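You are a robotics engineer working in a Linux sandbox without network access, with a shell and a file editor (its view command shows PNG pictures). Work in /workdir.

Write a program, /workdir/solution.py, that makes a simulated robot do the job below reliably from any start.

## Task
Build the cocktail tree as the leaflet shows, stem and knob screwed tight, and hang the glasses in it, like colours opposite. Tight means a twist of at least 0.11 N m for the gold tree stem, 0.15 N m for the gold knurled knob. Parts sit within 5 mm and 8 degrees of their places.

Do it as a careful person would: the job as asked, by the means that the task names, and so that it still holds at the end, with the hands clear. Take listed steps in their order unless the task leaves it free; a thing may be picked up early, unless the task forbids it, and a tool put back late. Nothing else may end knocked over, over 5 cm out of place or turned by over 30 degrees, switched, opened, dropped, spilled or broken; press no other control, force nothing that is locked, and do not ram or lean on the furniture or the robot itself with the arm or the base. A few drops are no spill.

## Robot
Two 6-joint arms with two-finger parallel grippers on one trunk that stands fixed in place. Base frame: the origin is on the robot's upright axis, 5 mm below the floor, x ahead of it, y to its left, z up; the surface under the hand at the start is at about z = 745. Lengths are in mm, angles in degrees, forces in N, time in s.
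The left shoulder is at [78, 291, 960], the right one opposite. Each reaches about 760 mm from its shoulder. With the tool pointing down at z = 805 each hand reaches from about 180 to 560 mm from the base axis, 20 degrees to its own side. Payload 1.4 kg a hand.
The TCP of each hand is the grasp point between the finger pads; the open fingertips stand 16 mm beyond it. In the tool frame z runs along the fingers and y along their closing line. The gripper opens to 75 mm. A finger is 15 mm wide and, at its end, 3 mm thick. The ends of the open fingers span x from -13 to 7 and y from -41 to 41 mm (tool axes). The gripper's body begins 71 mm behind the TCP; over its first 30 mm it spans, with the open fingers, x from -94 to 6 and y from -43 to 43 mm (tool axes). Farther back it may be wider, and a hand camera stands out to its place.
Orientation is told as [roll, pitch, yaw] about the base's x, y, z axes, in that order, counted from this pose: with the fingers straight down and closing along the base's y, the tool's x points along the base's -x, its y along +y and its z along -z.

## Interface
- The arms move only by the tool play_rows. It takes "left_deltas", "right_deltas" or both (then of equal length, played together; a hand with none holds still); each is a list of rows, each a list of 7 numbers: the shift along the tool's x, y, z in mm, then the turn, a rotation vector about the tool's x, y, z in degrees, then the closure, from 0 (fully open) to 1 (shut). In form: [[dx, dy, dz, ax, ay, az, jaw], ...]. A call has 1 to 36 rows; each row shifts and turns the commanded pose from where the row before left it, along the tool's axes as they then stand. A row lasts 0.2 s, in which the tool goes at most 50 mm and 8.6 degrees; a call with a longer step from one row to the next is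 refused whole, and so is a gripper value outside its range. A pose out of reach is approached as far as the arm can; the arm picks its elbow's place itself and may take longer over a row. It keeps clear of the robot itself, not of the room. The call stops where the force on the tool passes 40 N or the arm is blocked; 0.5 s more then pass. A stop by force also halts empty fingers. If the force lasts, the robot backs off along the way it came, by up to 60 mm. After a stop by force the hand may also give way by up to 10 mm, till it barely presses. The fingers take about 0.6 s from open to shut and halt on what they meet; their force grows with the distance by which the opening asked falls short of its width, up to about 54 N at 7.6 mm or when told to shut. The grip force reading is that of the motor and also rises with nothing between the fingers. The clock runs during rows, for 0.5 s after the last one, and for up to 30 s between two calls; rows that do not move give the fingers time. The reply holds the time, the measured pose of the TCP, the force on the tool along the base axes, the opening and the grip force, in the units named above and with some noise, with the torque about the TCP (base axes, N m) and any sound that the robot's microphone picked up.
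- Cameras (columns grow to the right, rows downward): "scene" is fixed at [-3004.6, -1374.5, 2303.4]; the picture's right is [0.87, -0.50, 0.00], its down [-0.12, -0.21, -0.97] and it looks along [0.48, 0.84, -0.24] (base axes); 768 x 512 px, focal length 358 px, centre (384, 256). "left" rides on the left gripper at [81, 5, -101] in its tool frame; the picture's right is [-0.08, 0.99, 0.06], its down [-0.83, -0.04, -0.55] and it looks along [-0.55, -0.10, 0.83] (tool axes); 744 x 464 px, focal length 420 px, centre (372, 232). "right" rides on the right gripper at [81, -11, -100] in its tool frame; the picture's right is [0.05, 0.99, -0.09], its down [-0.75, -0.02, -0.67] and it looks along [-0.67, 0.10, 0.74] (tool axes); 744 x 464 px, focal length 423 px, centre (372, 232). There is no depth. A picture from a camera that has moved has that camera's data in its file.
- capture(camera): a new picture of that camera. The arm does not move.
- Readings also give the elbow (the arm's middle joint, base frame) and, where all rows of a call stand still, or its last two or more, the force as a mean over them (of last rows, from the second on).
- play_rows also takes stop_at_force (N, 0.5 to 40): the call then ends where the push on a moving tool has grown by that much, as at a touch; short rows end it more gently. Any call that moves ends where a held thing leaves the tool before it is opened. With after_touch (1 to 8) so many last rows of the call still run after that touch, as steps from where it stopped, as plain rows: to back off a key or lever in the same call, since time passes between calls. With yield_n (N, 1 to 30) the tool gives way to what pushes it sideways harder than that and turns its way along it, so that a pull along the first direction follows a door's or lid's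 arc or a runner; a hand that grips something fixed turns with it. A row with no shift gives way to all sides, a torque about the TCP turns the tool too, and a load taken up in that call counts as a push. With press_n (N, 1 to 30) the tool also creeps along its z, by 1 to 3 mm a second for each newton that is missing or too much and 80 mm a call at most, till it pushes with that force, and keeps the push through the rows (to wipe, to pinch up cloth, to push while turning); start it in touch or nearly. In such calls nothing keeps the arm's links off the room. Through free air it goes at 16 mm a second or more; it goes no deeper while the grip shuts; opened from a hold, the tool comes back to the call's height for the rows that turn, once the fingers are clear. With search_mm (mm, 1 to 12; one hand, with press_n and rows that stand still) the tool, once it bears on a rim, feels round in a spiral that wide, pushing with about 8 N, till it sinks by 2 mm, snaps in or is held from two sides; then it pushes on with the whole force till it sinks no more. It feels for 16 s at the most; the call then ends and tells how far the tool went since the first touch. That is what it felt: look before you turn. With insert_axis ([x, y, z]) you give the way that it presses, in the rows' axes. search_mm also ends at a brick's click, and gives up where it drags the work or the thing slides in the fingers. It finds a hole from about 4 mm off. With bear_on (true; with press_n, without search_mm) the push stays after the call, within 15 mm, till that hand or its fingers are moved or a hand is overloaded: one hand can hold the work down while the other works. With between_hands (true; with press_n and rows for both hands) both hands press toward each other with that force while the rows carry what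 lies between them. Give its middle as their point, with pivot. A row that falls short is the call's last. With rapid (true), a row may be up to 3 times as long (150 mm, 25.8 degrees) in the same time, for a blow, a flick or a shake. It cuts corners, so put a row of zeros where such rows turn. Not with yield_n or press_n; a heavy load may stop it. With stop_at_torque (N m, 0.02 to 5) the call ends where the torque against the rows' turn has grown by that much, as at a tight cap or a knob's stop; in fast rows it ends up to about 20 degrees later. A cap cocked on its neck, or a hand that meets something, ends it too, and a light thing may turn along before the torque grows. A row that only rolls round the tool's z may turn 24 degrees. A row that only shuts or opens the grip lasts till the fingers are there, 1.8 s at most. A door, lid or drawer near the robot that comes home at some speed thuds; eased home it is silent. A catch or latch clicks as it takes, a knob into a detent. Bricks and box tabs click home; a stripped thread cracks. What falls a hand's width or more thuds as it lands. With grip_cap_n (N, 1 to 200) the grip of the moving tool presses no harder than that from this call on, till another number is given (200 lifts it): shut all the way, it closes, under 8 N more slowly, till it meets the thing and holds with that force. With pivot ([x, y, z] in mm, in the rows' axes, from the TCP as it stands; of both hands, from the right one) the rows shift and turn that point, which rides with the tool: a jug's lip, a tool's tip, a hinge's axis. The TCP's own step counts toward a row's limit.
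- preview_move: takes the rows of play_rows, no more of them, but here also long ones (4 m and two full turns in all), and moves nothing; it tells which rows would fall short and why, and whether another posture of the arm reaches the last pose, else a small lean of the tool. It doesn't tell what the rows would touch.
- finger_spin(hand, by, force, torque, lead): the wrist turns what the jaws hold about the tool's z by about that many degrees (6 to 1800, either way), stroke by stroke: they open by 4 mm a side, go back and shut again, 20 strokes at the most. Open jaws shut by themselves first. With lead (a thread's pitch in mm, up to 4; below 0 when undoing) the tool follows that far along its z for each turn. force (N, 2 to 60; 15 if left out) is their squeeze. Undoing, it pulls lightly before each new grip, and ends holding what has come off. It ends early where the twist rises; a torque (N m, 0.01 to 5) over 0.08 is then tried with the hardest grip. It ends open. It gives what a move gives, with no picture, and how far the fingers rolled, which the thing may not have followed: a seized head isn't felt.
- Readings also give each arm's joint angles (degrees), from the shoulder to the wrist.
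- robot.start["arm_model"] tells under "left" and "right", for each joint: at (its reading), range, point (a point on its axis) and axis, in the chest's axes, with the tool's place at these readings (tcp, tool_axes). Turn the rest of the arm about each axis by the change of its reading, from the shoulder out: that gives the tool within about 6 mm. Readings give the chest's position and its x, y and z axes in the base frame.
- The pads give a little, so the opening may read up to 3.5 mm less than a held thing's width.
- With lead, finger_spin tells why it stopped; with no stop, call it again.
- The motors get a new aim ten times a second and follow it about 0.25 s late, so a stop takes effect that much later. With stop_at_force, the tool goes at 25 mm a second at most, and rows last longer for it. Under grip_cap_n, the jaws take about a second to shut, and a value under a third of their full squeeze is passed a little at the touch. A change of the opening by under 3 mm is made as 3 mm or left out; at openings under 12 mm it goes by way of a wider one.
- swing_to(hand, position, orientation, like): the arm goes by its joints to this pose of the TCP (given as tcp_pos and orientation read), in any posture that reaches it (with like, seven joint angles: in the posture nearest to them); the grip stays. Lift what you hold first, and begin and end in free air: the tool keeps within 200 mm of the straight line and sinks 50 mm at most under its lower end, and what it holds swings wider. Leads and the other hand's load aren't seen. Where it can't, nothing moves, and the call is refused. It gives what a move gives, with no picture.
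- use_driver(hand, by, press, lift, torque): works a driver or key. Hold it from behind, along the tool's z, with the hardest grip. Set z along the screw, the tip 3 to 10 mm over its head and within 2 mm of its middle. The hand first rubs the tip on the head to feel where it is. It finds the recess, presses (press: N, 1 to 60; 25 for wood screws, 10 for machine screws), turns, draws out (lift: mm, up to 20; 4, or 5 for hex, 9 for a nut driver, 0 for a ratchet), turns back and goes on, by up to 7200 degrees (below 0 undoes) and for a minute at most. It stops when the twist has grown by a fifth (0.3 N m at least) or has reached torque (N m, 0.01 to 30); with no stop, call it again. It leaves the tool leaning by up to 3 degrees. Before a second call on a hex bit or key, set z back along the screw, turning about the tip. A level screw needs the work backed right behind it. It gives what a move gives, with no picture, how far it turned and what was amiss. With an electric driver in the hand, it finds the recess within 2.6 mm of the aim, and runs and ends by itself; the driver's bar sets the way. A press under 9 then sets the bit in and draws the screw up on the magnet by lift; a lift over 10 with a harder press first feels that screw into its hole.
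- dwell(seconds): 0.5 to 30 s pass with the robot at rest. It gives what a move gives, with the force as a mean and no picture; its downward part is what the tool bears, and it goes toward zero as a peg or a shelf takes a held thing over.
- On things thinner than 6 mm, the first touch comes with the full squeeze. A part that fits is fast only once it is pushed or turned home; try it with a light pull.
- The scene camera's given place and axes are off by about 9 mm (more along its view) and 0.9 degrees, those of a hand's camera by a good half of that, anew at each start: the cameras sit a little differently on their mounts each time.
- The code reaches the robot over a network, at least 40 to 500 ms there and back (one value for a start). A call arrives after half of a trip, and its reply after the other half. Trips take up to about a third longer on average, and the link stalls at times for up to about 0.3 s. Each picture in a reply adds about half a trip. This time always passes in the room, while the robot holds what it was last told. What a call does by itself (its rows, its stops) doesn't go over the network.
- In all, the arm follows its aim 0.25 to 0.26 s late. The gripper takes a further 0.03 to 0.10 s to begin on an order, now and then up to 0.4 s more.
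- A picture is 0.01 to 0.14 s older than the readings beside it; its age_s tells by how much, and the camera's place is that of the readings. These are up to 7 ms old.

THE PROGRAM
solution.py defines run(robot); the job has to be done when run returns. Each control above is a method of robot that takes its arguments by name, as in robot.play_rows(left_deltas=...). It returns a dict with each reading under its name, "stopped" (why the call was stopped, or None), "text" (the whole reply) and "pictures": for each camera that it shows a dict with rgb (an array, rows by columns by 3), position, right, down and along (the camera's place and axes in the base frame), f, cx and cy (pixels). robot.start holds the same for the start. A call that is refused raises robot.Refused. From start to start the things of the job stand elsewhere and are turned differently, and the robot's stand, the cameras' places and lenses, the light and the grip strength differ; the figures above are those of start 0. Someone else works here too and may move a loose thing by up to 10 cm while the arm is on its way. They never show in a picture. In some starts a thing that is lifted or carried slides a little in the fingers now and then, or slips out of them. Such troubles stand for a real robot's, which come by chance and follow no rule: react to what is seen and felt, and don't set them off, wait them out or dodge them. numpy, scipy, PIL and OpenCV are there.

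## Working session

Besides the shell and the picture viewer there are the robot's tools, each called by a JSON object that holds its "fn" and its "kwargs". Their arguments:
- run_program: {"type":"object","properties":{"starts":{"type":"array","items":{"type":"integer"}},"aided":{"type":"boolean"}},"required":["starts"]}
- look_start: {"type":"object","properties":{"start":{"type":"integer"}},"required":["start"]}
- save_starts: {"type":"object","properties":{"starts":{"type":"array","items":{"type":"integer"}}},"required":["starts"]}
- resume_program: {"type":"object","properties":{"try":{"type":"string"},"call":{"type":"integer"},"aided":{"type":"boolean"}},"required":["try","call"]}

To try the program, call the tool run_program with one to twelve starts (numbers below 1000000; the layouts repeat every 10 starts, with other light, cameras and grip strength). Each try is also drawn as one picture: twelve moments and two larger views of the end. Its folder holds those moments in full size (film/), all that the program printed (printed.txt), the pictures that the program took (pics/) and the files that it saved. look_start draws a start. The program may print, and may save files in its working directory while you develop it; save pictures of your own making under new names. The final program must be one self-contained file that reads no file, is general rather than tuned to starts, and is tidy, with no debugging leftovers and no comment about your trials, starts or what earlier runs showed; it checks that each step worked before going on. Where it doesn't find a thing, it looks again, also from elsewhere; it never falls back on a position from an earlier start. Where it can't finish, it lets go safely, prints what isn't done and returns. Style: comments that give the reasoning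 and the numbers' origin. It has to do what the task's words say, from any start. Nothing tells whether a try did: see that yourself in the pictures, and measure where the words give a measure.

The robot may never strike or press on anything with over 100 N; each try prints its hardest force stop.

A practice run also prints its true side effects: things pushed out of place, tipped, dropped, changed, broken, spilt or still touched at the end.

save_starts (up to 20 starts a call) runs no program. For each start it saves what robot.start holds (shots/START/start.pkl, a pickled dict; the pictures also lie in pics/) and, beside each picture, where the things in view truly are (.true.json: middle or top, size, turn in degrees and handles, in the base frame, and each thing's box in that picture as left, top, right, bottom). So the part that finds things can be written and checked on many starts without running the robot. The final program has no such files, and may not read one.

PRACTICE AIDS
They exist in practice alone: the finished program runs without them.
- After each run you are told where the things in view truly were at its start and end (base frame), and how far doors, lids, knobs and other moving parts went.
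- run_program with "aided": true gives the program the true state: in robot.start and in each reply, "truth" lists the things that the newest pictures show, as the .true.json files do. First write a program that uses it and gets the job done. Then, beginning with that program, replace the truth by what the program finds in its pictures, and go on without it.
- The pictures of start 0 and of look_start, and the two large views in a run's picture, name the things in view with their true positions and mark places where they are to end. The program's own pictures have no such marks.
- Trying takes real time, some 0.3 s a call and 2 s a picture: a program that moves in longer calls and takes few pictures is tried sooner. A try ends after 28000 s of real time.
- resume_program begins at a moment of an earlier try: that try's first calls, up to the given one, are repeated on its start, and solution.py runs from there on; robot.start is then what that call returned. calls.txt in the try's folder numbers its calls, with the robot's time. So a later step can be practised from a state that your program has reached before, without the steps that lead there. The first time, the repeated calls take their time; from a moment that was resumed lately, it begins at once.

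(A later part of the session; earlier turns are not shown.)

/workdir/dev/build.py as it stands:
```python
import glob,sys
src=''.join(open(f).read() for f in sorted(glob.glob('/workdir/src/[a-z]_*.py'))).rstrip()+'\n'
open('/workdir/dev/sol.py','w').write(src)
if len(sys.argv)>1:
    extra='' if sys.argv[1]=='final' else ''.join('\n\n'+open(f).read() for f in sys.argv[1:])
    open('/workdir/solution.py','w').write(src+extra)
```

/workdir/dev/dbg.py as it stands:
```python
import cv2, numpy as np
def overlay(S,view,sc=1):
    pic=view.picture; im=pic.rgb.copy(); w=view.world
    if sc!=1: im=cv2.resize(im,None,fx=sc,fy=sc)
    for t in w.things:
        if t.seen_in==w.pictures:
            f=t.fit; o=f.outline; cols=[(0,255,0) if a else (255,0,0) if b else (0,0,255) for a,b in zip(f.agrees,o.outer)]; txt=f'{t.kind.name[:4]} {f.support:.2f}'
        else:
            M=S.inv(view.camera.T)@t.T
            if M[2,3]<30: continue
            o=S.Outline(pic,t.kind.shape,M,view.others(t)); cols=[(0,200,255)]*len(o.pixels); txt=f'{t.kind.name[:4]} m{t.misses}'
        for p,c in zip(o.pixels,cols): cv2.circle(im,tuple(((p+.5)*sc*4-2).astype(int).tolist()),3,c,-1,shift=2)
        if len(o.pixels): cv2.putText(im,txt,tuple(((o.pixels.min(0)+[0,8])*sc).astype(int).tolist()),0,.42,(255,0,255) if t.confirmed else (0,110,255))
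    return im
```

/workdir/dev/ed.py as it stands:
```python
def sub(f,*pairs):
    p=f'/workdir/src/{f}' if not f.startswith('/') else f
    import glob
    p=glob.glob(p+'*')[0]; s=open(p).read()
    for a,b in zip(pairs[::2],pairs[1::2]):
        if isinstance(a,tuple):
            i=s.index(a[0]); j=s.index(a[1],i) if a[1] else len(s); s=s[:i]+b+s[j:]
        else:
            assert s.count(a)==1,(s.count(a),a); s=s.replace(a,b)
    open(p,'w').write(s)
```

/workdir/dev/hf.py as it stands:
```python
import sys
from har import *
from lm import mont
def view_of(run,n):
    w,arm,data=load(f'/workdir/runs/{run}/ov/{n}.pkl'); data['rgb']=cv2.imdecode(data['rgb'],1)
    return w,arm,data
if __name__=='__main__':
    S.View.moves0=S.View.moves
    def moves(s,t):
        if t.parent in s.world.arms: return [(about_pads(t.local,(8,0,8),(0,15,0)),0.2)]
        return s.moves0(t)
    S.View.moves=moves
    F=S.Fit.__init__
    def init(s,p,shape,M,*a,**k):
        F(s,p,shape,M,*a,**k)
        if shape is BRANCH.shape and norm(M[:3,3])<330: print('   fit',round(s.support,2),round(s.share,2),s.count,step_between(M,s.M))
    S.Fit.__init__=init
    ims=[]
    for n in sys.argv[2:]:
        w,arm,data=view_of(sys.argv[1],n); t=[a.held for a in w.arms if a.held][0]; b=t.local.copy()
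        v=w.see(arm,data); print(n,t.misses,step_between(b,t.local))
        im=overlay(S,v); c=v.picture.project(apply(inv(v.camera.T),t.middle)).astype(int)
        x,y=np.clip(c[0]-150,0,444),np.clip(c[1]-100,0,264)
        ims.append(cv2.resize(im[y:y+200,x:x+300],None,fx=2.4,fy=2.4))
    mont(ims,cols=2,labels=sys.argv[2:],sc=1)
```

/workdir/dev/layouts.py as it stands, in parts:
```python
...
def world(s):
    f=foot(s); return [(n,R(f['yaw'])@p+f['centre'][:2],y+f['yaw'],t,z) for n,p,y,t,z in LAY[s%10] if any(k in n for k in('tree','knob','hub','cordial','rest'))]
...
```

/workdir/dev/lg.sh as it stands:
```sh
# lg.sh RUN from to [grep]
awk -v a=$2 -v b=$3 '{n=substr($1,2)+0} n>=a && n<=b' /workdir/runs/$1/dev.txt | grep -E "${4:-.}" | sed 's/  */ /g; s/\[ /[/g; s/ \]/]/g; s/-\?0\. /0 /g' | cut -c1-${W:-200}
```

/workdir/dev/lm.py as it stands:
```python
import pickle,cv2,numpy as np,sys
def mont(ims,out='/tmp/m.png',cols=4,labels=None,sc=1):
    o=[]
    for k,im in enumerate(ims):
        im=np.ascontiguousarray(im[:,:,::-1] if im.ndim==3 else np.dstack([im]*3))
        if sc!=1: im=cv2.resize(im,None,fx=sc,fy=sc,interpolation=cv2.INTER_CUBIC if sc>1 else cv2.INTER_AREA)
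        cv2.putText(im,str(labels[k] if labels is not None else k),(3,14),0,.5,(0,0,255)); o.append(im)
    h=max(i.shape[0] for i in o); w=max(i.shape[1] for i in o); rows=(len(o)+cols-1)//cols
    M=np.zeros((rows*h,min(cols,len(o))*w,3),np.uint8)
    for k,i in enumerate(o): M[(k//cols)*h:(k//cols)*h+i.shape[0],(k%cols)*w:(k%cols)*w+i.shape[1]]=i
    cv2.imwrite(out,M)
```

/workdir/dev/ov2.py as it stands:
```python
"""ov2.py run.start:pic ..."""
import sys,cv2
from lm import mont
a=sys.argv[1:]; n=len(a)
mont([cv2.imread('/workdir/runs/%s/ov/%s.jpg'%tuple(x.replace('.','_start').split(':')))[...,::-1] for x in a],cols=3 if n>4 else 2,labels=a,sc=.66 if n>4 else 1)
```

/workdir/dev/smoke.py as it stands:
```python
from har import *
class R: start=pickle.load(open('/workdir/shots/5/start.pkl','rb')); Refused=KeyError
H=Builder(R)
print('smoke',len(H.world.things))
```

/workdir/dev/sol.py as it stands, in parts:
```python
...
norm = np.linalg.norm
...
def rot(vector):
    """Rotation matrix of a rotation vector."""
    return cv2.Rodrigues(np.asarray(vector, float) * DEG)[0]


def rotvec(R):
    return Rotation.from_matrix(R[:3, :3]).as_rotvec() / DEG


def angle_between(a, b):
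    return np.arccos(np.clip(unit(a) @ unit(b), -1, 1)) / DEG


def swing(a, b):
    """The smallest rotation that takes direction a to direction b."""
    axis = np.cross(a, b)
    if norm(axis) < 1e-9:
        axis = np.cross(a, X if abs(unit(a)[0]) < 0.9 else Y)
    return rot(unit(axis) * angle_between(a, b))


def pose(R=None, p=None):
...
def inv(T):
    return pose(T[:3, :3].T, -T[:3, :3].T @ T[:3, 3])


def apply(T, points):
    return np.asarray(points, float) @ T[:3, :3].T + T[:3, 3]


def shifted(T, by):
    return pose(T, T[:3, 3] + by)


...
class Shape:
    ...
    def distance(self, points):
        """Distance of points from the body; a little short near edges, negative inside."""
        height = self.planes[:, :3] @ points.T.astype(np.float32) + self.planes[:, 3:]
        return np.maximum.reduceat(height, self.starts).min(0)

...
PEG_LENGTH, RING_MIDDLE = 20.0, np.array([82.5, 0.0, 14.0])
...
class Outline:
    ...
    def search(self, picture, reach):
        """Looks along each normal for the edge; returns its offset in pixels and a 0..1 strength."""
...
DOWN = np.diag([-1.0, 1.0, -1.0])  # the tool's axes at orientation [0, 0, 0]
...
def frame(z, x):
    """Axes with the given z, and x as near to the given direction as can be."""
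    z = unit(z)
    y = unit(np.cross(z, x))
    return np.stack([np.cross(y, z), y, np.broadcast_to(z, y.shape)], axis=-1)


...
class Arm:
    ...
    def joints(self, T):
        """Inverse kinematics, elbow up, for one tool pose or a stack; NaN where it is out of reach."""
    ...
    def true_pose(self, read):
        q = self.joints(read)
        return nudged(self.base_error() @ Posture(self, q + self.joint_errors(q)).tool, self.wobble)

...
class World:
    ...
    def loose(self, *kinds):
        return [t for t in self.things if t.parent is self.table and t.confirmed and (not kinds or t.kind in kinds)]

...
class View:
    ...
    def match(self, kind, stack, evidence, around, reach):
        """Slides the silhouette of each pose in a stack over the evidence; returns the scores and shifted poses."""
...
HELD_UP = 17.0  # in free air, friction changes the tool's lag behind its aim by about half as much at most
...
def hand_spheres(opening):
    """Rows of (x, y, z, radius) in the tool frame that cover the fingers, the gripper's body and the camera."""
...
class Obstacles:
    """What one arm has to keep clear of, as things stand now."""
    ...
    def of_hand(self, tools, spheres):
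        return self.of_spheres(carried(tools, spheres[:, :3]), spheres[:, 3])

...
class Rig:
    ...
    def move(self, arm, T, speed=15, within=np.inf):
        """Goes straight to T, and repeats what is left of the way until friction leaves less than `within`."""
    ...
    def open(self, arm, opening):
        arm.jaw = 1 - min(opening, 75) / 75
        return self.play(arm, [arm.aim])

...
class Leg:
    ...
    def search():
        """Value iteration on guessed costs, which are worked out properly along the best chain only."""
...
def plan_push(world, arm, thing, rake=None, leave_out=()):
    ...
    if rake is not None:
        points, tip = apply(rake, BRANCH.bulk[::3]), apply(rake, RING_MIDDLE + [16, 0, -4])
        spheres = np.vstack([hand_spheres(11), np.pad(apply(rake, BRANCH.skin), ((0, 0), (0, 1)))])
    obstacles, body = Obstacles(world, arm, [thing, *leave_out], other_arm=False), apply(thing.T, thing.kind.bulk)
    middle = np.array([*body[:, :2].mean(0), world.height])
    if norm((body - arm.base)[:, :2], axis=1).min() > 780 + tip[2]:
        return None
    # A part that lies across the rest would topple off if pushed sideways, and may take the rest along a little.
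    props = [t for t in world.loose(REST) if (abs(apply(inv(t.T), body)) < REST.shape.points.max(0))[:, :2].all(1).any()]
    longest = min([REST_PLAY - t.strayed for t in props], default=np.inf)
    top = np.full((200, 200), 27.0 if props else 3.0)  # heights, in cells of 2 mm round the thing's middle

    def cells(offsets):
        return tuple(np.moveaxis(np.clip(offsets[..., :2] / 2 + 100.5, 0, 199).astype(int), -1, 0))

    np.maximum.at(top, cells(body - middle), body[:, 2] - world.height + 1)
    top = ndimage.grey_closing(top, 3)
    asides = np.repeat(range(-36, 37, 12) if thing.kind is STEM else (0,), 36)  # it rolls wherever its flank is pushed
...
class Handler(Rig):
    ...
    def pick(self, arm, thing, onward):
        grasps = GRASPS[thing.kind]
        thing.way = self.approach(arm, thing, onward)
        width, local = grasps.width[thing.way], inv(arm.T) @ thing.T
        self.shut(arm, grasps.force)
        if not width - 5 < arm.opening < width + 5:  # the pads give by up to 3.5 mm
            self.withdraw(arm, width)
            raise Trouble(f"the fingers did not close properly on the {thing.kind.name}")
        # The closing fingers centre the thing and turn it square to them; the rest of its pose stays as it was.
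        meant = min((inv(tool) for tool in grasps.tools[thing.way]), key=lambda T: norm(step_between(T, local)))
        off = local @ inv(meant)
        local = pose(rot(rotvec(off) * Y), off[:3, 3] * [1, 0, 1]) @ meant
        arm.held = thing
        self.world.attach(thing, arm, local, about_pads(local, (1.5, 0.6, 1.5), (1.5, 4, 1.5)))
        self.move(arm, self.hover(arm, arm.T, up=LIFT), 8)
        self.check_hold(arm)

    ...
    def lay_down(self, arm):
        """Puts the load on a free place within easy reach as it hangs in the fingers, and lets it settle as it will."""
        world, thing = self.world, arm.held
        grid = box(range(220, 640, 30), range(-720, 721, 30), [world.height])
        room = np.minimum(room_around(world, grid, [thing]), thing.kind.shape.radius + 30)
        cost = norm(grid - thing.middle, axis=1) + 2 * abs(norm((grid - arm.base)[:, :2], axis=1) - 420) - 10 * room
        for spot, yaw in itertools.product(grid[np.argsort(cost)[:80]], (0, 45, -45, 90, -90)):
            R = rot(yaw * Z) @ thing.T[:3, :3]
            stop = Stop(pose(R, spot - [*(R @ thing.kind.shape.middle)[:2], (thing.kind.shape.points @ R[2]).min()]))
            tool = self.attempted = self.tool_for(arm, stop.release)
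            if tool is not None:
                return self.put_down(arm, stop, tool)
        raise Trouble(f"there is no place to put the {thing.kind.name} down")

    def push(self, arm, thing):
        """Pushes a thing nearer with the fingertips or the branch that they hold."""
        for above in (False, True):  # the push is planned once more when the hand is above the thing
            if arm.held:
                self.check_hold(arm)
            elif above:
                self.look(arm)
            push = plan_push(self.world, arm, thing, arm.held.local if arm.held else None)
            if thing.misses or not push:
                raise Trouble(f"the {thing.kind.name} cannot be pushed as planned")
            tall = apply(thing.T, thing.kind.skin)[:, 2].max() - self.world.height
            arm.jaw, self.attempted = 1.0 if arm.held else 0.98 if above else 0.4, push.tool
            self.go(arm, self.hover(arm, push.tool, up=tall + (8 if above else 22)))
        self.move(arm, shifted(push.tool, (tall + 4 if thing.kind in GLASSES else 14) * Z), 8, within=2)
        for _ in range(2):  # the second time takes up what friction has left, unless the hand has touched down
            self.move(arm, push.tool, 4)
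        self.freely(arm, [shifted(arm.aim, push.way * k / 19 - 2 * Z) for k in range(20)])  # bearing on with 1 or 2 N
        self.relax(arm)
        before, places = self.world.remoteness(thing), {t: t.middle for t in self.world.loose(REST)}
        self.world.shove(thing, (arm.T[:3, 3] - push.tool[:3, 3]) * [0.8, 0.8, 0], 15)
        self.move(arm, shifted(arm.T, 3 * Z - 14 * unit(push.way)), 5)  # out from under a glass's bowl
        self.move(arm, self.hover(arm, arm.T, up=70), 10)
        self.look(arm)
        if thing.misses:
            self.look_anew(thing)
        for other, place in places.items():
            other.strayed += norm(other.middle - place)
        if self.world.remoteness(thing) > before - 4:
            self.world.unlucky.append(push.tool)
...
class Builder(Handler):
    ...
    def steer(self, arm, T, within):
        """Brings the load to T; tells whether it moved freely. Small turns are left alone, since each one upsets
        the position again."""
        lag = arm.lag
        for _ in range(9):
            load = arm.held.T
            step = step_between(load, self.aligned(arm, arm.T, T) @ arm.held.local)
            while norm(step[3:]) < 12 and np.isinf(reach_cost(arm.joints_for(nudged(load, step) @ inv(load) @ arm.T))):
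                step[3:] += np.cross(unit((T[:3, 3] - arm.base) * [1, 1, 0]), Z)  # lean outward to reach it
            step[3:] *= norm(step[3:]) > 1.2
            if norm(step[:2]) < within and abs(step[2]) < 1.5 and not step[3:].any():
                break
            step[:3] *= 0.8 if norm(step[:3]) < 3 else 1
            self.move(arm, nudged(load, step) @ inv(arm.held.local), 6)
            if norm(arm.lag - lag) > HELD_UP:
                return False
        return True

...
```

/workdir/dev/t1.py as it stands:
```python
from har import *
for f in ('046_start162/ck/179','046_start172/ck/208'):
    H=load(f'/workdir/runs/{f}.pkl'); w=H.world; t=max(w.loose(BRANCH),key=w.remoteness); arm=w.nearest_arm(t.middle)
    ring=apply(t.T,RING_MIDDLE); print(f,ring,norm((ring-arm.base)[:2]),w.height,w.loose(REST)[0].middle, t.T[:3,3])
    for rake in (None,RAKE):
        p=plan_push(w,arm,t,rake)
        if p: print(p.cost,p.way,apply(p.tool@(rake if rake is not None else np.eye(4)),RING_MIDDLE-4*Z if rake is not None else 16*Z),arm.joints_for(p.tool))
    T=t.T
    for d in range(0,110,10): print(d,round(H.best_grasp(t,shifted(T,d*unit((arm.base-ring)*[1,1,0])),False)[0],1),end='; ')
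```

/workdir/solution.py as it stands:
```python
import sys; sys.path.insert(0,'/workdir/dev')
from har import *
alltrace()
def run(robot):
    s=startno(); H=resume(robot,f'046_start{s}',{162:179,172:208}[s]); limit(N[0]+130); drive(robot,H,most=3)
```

```bash
cd /workdir/dev; W=170 bash lg.sh 048_start172 324 333; python3 ov2.py 048.172:76 048.172:77 047.162:71 047.162:73
```

```text
[324 540] PIC 75 l 0.2s 2 
[324 540] >> pick left branch[551.3 821.8 768.2] 
[325 543] l 8 [7.2 -7.3 121. -13.1 -15.2 -36.3] 0.0 -> [485.4 777.6 824.4] [-23.6 -46.4 82.6] F [-7.6 -7.7 1.3] t -0.11 w 74.8 0.0 
[326 543] PIC 76 l 0.2s 2 
[327 545] l 3 [1. -0.6 33.7 -0.1 0 0.1] 0.0 -> [502. 798. 803.3] [-23.9 -46.7 82.8] F [-3.6 -4.4 0.5] t -0.04 w 74.8 0.0 
[328 546] l 3 [0.5 0.2 22.1 -0.1 0.3 0.1] 0.0 -> [512.6 811.7 788.9] [-23.9 -46.7 82.8] F [-4.5 -4.7 1.] t -0.02 w 74.8 0.1 
[329 548] l 2 [0 0 0 0 0 0.] 1.0 {'grip_cap_n': 200} -> [513.4 812.4 789.3] [-23.9 -46.7 82.8] F [-0.2 0.6 -0.5] t -0.02 w 51.6 53.6 
[330 549] l 4 [-21.4 -8.3 -19. 0 0 -0.] 1.0 -> [510.2 807.6 801.3] [-22.3 -45. 81.6] F [-2.8 -3.3 -1.3] t 0.0 w 51.6 53.8 
[331 549] PIC 77 l 0.5s 1 HELD bran[0 0 0 0 0 0.] unseen
[331 549] >> lay_down left
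[331 549] ## TROUBLE there is no place to put the branch down ['lay_down:2044']
[332 553] r {'seconds': 2} -> [302. -363.8 1107.5] [-0.2 -39.6 -14.5] F [0.3 0.4 0.3] t 0.07 w 75.0 0.1 
[332 553] CHECKPOINT 
[332 553] >> set_aside branch[552.9 818. 792.]
[332 553] >> fetch branch[552.9 818. 792.] 
[332 553] >> make_way branch[552.9 818. 792.]
[332 553] >> lay_down left
[332 553] ## TROUBLE there is no place to put the branch down ['lay_down:2044']
[333 557] r {'seconds': 2} -> [302. -363.8 1107.5] [-0.2 -39.6 -14.5] F [-0.6 -0.1 0.6] t -0.01 w 75.0 0.0 
[333 557] CHECKPOINT 
[333 557] >> set_aside branch[552.9 818. 792.]
[333 557] >> fetch branch[552.9 818. 792.] 
[333 557] >> make_way branch[552.9 818. 792.]
[333 557] >> lay_down left
[333 557] ## TROUBLE there is no place to put the branch down ['lay_down:2044']
```

View /tmp/m.png

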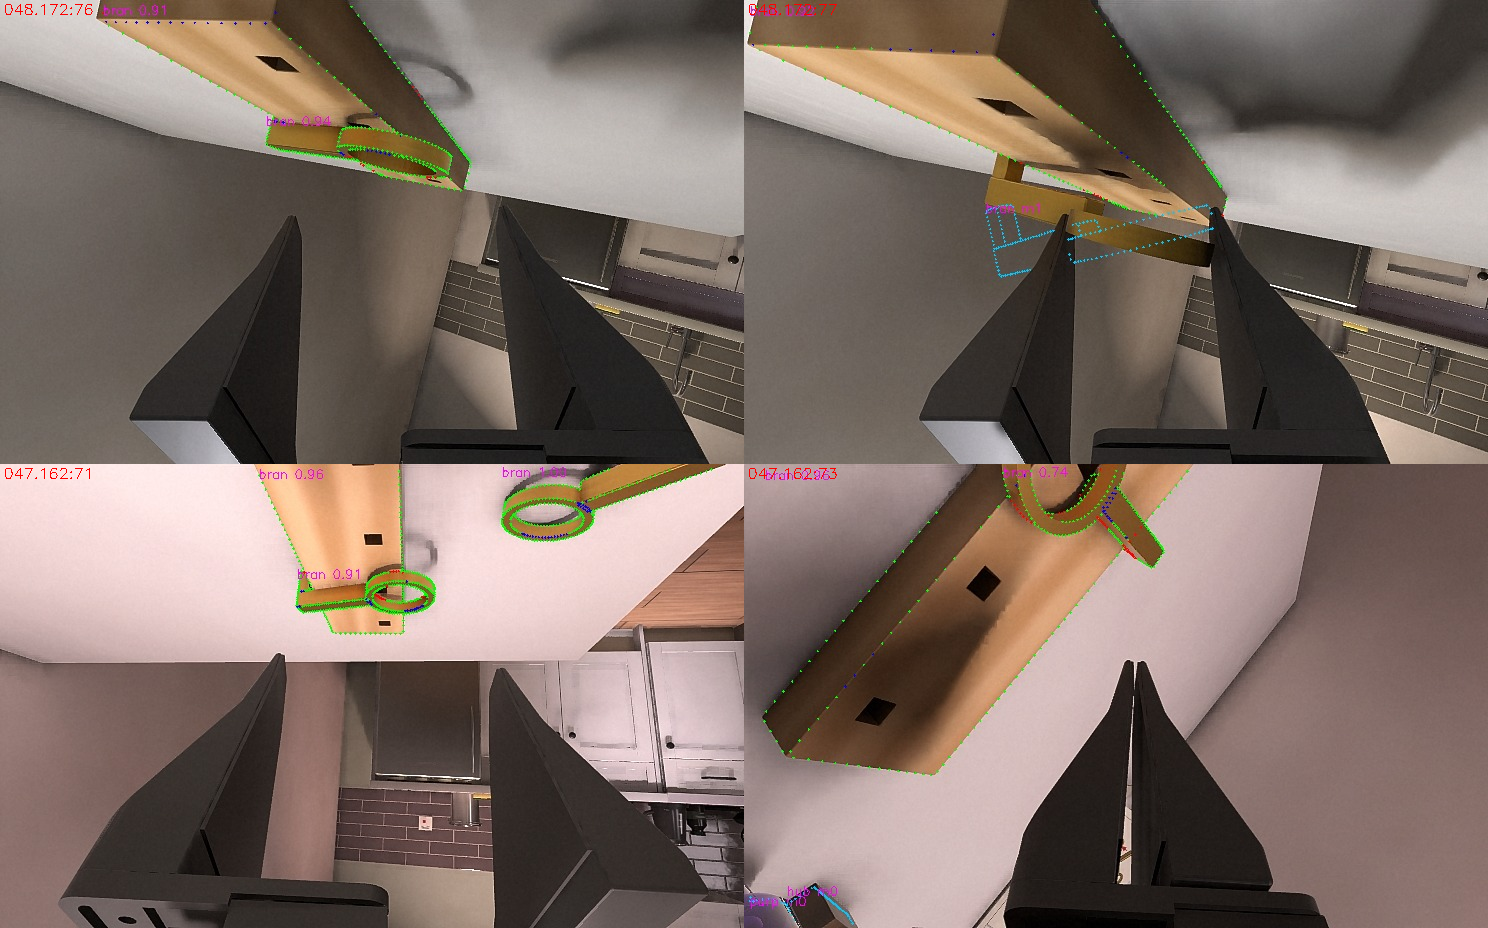

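```bash
cd /workdir/dev; cat > t2.py <<'E'
import re
from har import *
from hf import view_of
run=sys.argv[1]; prev=None; pic=None
for l in open(f'/workdir/runs/{run}/dev.txt'):
    m=re.search(r'PIC (\d+)',l)
    if m: pic=int(m[1])
    m=re.match(r'\[(\d+) \d+\] [lr] (\d+) \[(.*?)\] ([\d.]+)\s+-> \[(.*?)\] \[(.*?)\]',l)
    if not m: continue
    f=lambda s:np.array(s.split(),float)
    T=pose(Rotation.from_euler('xyz',f(m[6]),degrees=True).as_matrix()@DOWN,f(m[5]))
    if m[2]=='20' and norm(f(m[3])[3:])<.01:
        w,arm,_=view_of(run,pic); t=max(w.loose(BRANCH),key=w.remoteness); ring=apply(t.T,RING_MIDDLE)
        tip=apply(arm.held.local,RING_MIDDLE) if arm.held else 16*Z
        a,b=(apply(arm.true_pose(x),tip) for x in (prev,T))
        o=Obstacles(w,arm,[t],other_arm=False); g=o.of_hand(arm.true_pose(prev)[None],hand_spheres(2))
        R=frame(Z,b-a); print(m[1],'tip-ring',(a-ring)@R,(b-ring)@R,'ringtop',round(ring[2]-w.height,1),'gap',g,'roll',arm.joints(prev)[5].round(),'lean',angle_between(prev[:3,2],-Z).round())
    prev=T
E
python3 t2.py 047_start162; python3 t2.py 048_start172
```

```text
189 tip-ring [ 9.6 16.6  2.3] [60.4 16.6 -9.3] ringtop 38.5 gap [3.9] roll -91.0 lean 67.0
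205 tip-ring [ 3.6 27.4  4.2] [44.2 27.4 -8.8] ringtop 38.5 gap [5.9] roll 89.0 lean 67.0
221 tip-ring [ 2.2 25.5  2.6] [38.1 25.5 -1.3] ringtop 38.9 gap [5.] roll 89.0 lean 67.0
236 tip-ring [ 2.5 29.2  1.4] [44.4 29.2 -9.6] ringtop 39.1 gap [4.] roll 89.0 lean 67.0
250 tip-ring [-1.7 -1.8 -8.8] [ 35.4  -1.8 -10. ] ringtop 39.0 gap [2.7] roll 90.0 lean 59.0
266 tip-ring [ 21.9  37.2 -12.1] [ 56.   37.2 -11.6] ringtop 39.3 gap [0.2] roll -92.0 lean 50.0
280 tip-ring [-22.1  16.2   3. ] [16.5 16.2 -2. ] ringtop 38.7 gap [9.9] roll -90.0 lean 64.0
294 tip-ring [-20.8  24.4   4.2] [16.4 24.4 -1. ] ringtop 38.6 gap [15.3] roll 90.0 lean 59.0
307 tip-ring [18.2 37.  -8.7] [ 53.4  37.  -11. ] ringtop 38.3 gap [2.4] roll 89.0 lean 50.0
231 tip-ring [ 1.5  5.8 15.1] [51.3  5.8 14.1] ringtop 38.1 gap [21.2] roll -91.0 lean 69.0
245 tip-ring [-34.3  27.1  18.1] [ 4.7 27.1 16. ] ringtop 37.6 gap [16.6] roll -91.0 lean 75.0
258 tip-ring [-39.5  22.4  17.7] [-3.9 22.4 25.1] ringtop 37.9 gap [21.6] roll -91.0 lean 72.0
271 tip-ring [ 0.2  6.  18. ] [39.7  6.  12.9] ringtop 37.7 gap [21.6] roll -91.0 lean 72.0
```

```bash
cd /workdir/dev; cat > e1.py <<'E'
from ed import sub
sub('i_','''        for _ in range(2):  # the second time takes up what friction has left, unless the hand has touched down
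            self.move(arm, push.tool, 4)
''','''        lag = arm.lag
        for _ in range(5):  # until friction is overcome, or the hand bears on something
            if arm.T[2, 3] > push.tool[2, 3] + 1 and norm(arm.lag - lag) < HELD_UP:
                self.move(arm, push.tool, 4)
''','''        # The closing fingers centre the thing and turn it square to them; the rest of its pose stays as it was.
''','''        # The closing fingers centre the thing and turn it square to them, unless it is a ring held edge to edge.
''','''        local = pose(rot(rotvec(off) * Y), off[:3, 3] * [1, 0, 1]) @ meant
''','''        if thing.kind is BRANCH and width > 50:
            local = shifted(local, -apply(local, RING_MIDDLE - 4 * Z) * Y)
        else:
            local = pose(rot(rotvec(off) * Y), off[:3, 3] * [1, 0, 1]) @ meant
''','''        for spot, yaw in itertools.product(grid[np.argsort(cost)[:80]], (0, 45, -45, 90, -90)):
            R = rot(yaw * Z) @ thing.T[:3, :3]
''','''        downward = rotvec(swing(arm.T[:3, 2], -Z))  # a hand that lies flat would meet the table before its load
        for share, spot, yaw in itertools.product((0, 0.25, 0.5, 1), grid[np.argsort(cost)[:80]], (0, 45, -45, 90, -90)):
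            R = rot(yaw * Z) @ rot(share * downward) @ thing.T[:3, :3]
''')
sub('h_','''    props = [t for t in world.loose(REST) if (abs(apply(inv(t.T), body)) < REST.shape.points.max(0))[:, :2].all(1).any()]
''','''    props = [t for t in world.loose(REST) if REST.shape.distance(apply(inv(t.T), body - 18 * Z)).min() < -5]
''')
E
python3 e1.py; python3 build.py; python3 smoke.py; python3 t1.py; sed -i 's/N\[0\]+130/N[0]+200/' ../solution.py
```

```text
smoke 3
046_start162/ck/179 [ 818.2 -170.7  783.3] 769.0653319781991 744.7833041569334 [ 761.7 -219.3  757. ] [ 900.1 -180.7  769.1]
2.064917324404234 [-47.  -17.1   0. ] [ 814.5 -191.2  785.1] [  9.1  86.1  36.7  -9.   75.8 -90.9]
0.4736618900355817 [-43.3 -25.    0. ] [ 859.9 -161.3  798. ] [ 10.7  80.3  55.8 -34.4  91.5  89.9]
0 inf; 10 inf; 20 inf; 30 inf; 40 inf; 50 inf; 60 6.7; 70 5.1; 80 4.7; 90 4.6; 100 4.6; 046_start172/ck/208 [571.3 922.4 784.9] 805.4656188237997 746.7689924191301 [566.3 846.5 758.9] [635.7 973.9 770.6]
4.632213725791633 [-17.1 -47.    0. ] [578.6 914.2 804.8] [-49.7  76.9  61.  -35.2  88.9 -90.5]
0 inf; 10 inf; 20 inf; 30 inf; 40 inf; 50 inf; 60 inf; 70 inf; 80 inf; 90 inf; 100 5.6; 
```

{"fn": "resume_program", "kwargs": {"try": "046_start162", "call": 179, "aided": true}}

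```text
start 162: the program ran to its end; ended at 998 s after 325 calls; force stops 0; side effects: none; picture: runs/049_start162/film.png
truly, at the start (base frame, mm): marble tree foot middle [590.0, -507.0, 766.0], turned -148.0 degrees; walnut hub middle [453.0, -747.0, 758.0], turned -86.0 degrees; gold tree branch middle [842.0, -163.0, 766.0], turned 174.0 degrees; purple cordial glass middle [500.0, -670.0, 782.0], turned -30.0 degrees; gold tree branch middle [475.0, -224.0, 750.0], turned -144.0 degrees; pink cordial glass middle [344.0, -829.0, 782.0], turned -40.0 degrees; gold tree branch middle [438.0, -346.0, 750.0], turned -56.0 degrees; purple cordial glass middle [362.0, -637.0, 782.0], turned -18.0 degrees; gold tree branch middle [797.0, -448.0, 750.0], turned 9.0 degrees; pink cordial glass middle [295.0, -609.0, 782.0], turned 152.0 degrees; gold tree stem middle [270.0, -478.0, 764.0], turned 2.0 degrees; gold knurled knob middle [417.0, -485.0, 757.0], turned 29.0 degrees
truly, at the end (base frame, mm): marble tree foot middle [394.0, -498.0, 766.0], turned -178.0 degrees; walnut hub middle [582.0, -412.0, 758.0], turned 1.0 degrees; gold tree branch middle [552.0, -297.0, 750.0], turned 146.0 degrees; purple cordial glass middle [346.0, -734.0, 782.0], turned -78.0 degrees; gold tree branch middle [475.0, -224.0, 750.0], turned -144.0 degrees; pink cordial glass middle [344.0, -829.0, 782.0], turned -40.0 degrees; gold tree branch middle [438.0, -346.0, 750.0], turned -56.0 degrees; purple cordial glass middle [678.0, -390.0, 782.0], turned -92.0 degrees; gold tree branch middle [616.0, -132.0, 750.0], turned 1.0 degrees; pink cordial glass middle [295.0, -609.0, 782.0], turned 152.0 degrees; gold tree stem middle [394.0, -498.0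, 853.0], turned -165.0 degrees; gold knurled knob middle [265.0, -716.0, 757.0], turned -59.0 degrees
[504] END 1 pics 98 cpu 77
```

{"fn": "resume_program", "kwargs": {"try": "046_start172", "call": 208, "aided": true}}

```text
start 172: the program ran to its end; ended at 769 s after 211 calls; force stops 0; side effects: none; picture: runs/050_start172/film.png
truly, at the start (base frame, mm): marble tree foot middle [651.0, 516.0, 769.0], turned -103.0 degrees; walnut hub middle [724.0, 250.0, 762.0], turned -41.0 degrees; purple cordial glass middle [703.0, 337.0, 786.0], turned 15.0 degrees; gold tree branch middle [370.0, 635.0, 754.0], turned -99.0 degrees; pink cordial glass middle [705.0, 115.0, 786.0], turned 4.0 degrees; gold tree branch middle [430.0, 522.0, 754.0], turned -11.0 degrees; purple cordial glass middle [581.0, 263.0, 786.0], turned 27.0 degrees; gold tree branch middle [756.0, 705.0, 754.0], turned 54.0 degrees; pink cordial glass middle [515.0, 235.0, 786.0], turned -163.0 degrees; gold tree stem middle [404.0, 310.0, 768.0], turned 47.0 degrees; gold knurled knob middle [513.0, 410.0, 760.0], turned 74.0 degrees
truly, at the end (base frame, mm): marble tree foot middle [428.0, 444.0, 769.0], turned -116.0 degrees; walnut hub middle [374.0, 660.0, 762.0], turned -89.0 degrees; gold tree branch middle [542.0, 844.0, 770.0], turned 172.0 degrees; purple cordial glass middle [703.0, 337.0, 786.0], turned 15.0 degrees; gold tree branch middle [678.0, 220.0, 754.0], turned -150.0 degrees; pink cordial glass middle [705.0, 115.0, 786.0], turned 4.0 degrees; gold tree branch middle [436.0, 199.0, 754.0], turned -90.0 degrees; purple cordial glass middle [581.0, 263.0, 786.0], turned 27.0 degrees; gold tree branch middle [618.0, 20.0, 754.0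], turned 0.0 degrees; pink cordial glass middle [515.0, 235.0, 786.0], turned -163.0 degrees; gold tree stem middle [357.0, 217.0, 767.0], turned -163.0 degrees; gold knurled knob middle [471.0, 659.0, 760.0], turned 150.0 degrees; beech branch rest middle [550.0, 834.0, 761.0], turned -95.0 degrees; wooden muddler middle [427.0, -362.0, 811.0], turned -80.0 degrees; small bitters bottle middle [474.0, -441.0, 794.0], turned -93.0 degrees; gold jigger middle [470.0, -515.0, 786.0], turned -93.0 degrees
[419] END 0 pics 93 cpu 89
```

```bash
cd /workdir/dev; for r in 049_start162 050_start172; do W=170 bash lg.sh $r 0 420 '>> (push|pick|lay|rake)|TROU' ; done; python3 t2.py 050_start172; python3 ov2.py 050.172:88 050.172:91 050.172:92 050.172:93
```

```text
[181 338] >> push right branch[848.6 -174.5 766.5]
[195 372] >> push right branch[845.7 -176. 766.7]
[211 409] >> push right branch[830.4 -180.5 767.]
[223 441] >> push right branch[830.1 -180.6 767.1]
[239 478] >> push right branch[830.2 -179.2 767.5]
[255 516] >> push right branch[814.8 -185.8 767.7]
[273 558] >> push right branch[790.4 -197.9 767.9]
[289 596] >> pick right purple glass[578.7 -338. 783.8] 
[312 634] >> pick right branch[764.8 -209.3 767.7] 
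[319 645] >> lay_down right
[327 658] >> pick right stem[242. -540.7 763.7] 
[345 693] >> pick right stem[575.5 -660 764.6] 
[362 721] >> pick right stem[479.8 -740.3 764.2] 
[380 752] >> pick right stem[241.4 -661.7 823.7] 
[210 353] >> rake_in left branch[595. 941.3 768.]
[210 353] >> pick left branch[621.8 18.4 752.3] 
[218 367] >> push left branch[595. 941.3 768.]
[234 395] >> push left branch[584.9 921.6 768.3]
[256 440] >> pick left branch[419.6 761.3 751.9] 
[273 472] >> push left branch[586.3 930.6 768.6]
[286 499] >> push left branch[586.2 929.3 768.7]
[299 526] >> push left branch[581.6 923.5 768.7]
[312 554] >> push left branch[580.6 923.1 768.7]
[329 586] >> push left branch[577.7 927.9 768.6]
[342 615] >> push left branch[574.1 909.4 768.8]
[355 644] >> push left branch[559.3 878.8 769.7]
[369 672] >> push left branch[551.3 852.3 768.9]
[386 705] >> push left branch[552.3 851.1 768.8]
[402 738] >> push left branch[551.8 853.2 768.8]
230 tip-ring [ 5.6 10.2 17.6] [53.  10.2 21.1] ringtop 38.1 gap [12.] roll -91.0 lean 75.0
242 tip-ring [-43.6   8.5  26.9] [-4.5  8.5 20.4] ringtop 38.1 gap [9.5] roll -91.0 lean 79.0
280 tip-ring [17.7 -6.1  0.5] [ 58.2  -6.1 -10.2] ringtop 38.3 gap [-0.4] roll 90.0 lean 78.0
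293 tip-ring [18.2 -3.7  1.4] [59.7 -3.7 -9.5] ringtop 38.3 gap [2.9] roll -91.0 lean 70.0
306 tip-ring [18.9  1.1  1. ] [60.2  1.1 -9.9] ringtop 38.4 gap [3.7] roll -91.0 lean 69.0
323 tip-ring [19.3 11.8  1.3] [59.6 11.8 -8.1] ringtop 38.4 gap [3.3] roll 90.0 lean 66.0
336 tip-ring [18.3  0.   0.7] [ 60.5   0.  -10.2] ringtop 38.4 gap [0.9] roll 90.0 lean 78.0
349 tip-ring [ 0.9  0.2 -4.5] [38.   0.2 -5.1] ringtop 38.4 gap [2.] roll -91.0 lean 67.0
363 tip-ring [ 1.3  8.2 -5.4] [37.9  8.2 -8.3] ringtop 39.4 gap [6.8] roll -91.0 lean 55.0
380 tip-ring [-30.1  25.7   4.2] [10.9 25.7 -1.5] ringtop 38.9 gap [5.] roll -91.0 lean 70.0
396 tip-ring [-7.4 22.8  1.7] [ 34.5  22.8 -11.3] ringtop 38.6 gap [3.6] roll 89.0 lean 75.0
415 tip-ring [-5.4 26.9  2.6] [ 41.4  26.9 -17.6] ringtop 38.5 gap [13.8] roll -91.0 lean 58.0
```

View /tmp/m.png

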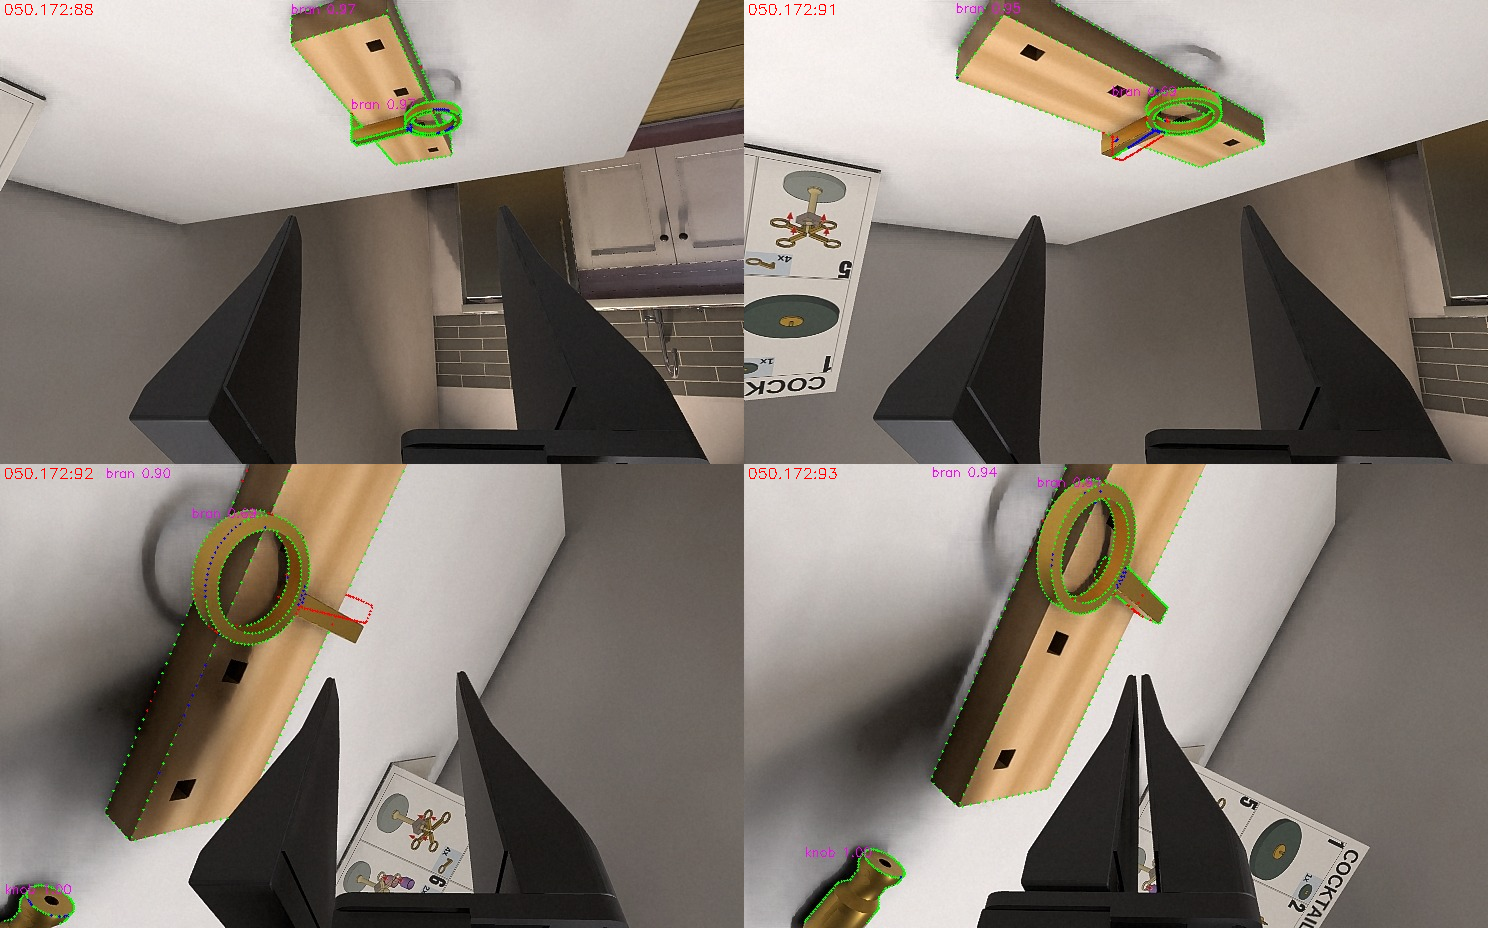

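```bash
cd /workdir; ls; ls src dev | head -120; awk 'length>120{print FILENAME": "FNR": "length}' src/*.py; wc -l src/*.py; cat solution.py
```

```text
dev
pics
runs
shots
solution.py
src
start0
dev:
__pycache__
ba.py
build.py
ch.py
chi.py
col0.py
crop.py
dbg.py
dc.py
devsol.py
drop.py
drv.py
dz.py
e1.py
ed.py
errfit.py
ex.py
fake.py
fk.sh
fk2.py
gl.py
gl2.py
gt.py
har.py
hf.py
hf2.py
hues.py
hv.py
kin0.py
lay.pkl
layouts.py
lg.sh
lm.py
mc.py
meas.py
meas1.py
meas2.py
mklay.py
mont.py
ms.py
nf.py
ov.py
ov2.py
pu.py
replay.py
rh.py
rp.sh
rs.py
sfm.py
show.py
smoke.py
sol.py
sol_old.py
src_025
src_033
src_036
src_038
src_046
t.py
t1.py
t2.py
tm.py
top.py
tw.py
wa.py
wg.py
wp.py

src:
a_base.py
b_shape.py
c_parts.py
d_vision.py
e_arm.py
f_world.py
g_motion.py
h_plan.py
i_handling.py
j_build.py
src/i_handling.py: 238: 121
   104 src/a_base.py
   113 src/b_shape.py
    87 src/c_parts.py
   174 src/d_vision.py
   159 src/e_arm.py
   510 src/f_world.py
   273 src/g_motion.py
   384 src/h_plan.py
   276 src/i_handling.py
   581 src/j_build.py
  2661 total
import sys; sys.path.insert(0,'/workdir/dev')
from har import *
alltrace()
def run(robot):
    s=startno(); H=resume(robot,f'046_start{s}',{162:179,172:208}[s]); limit(N[0]+200); drive(robot,H,most=3)
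```

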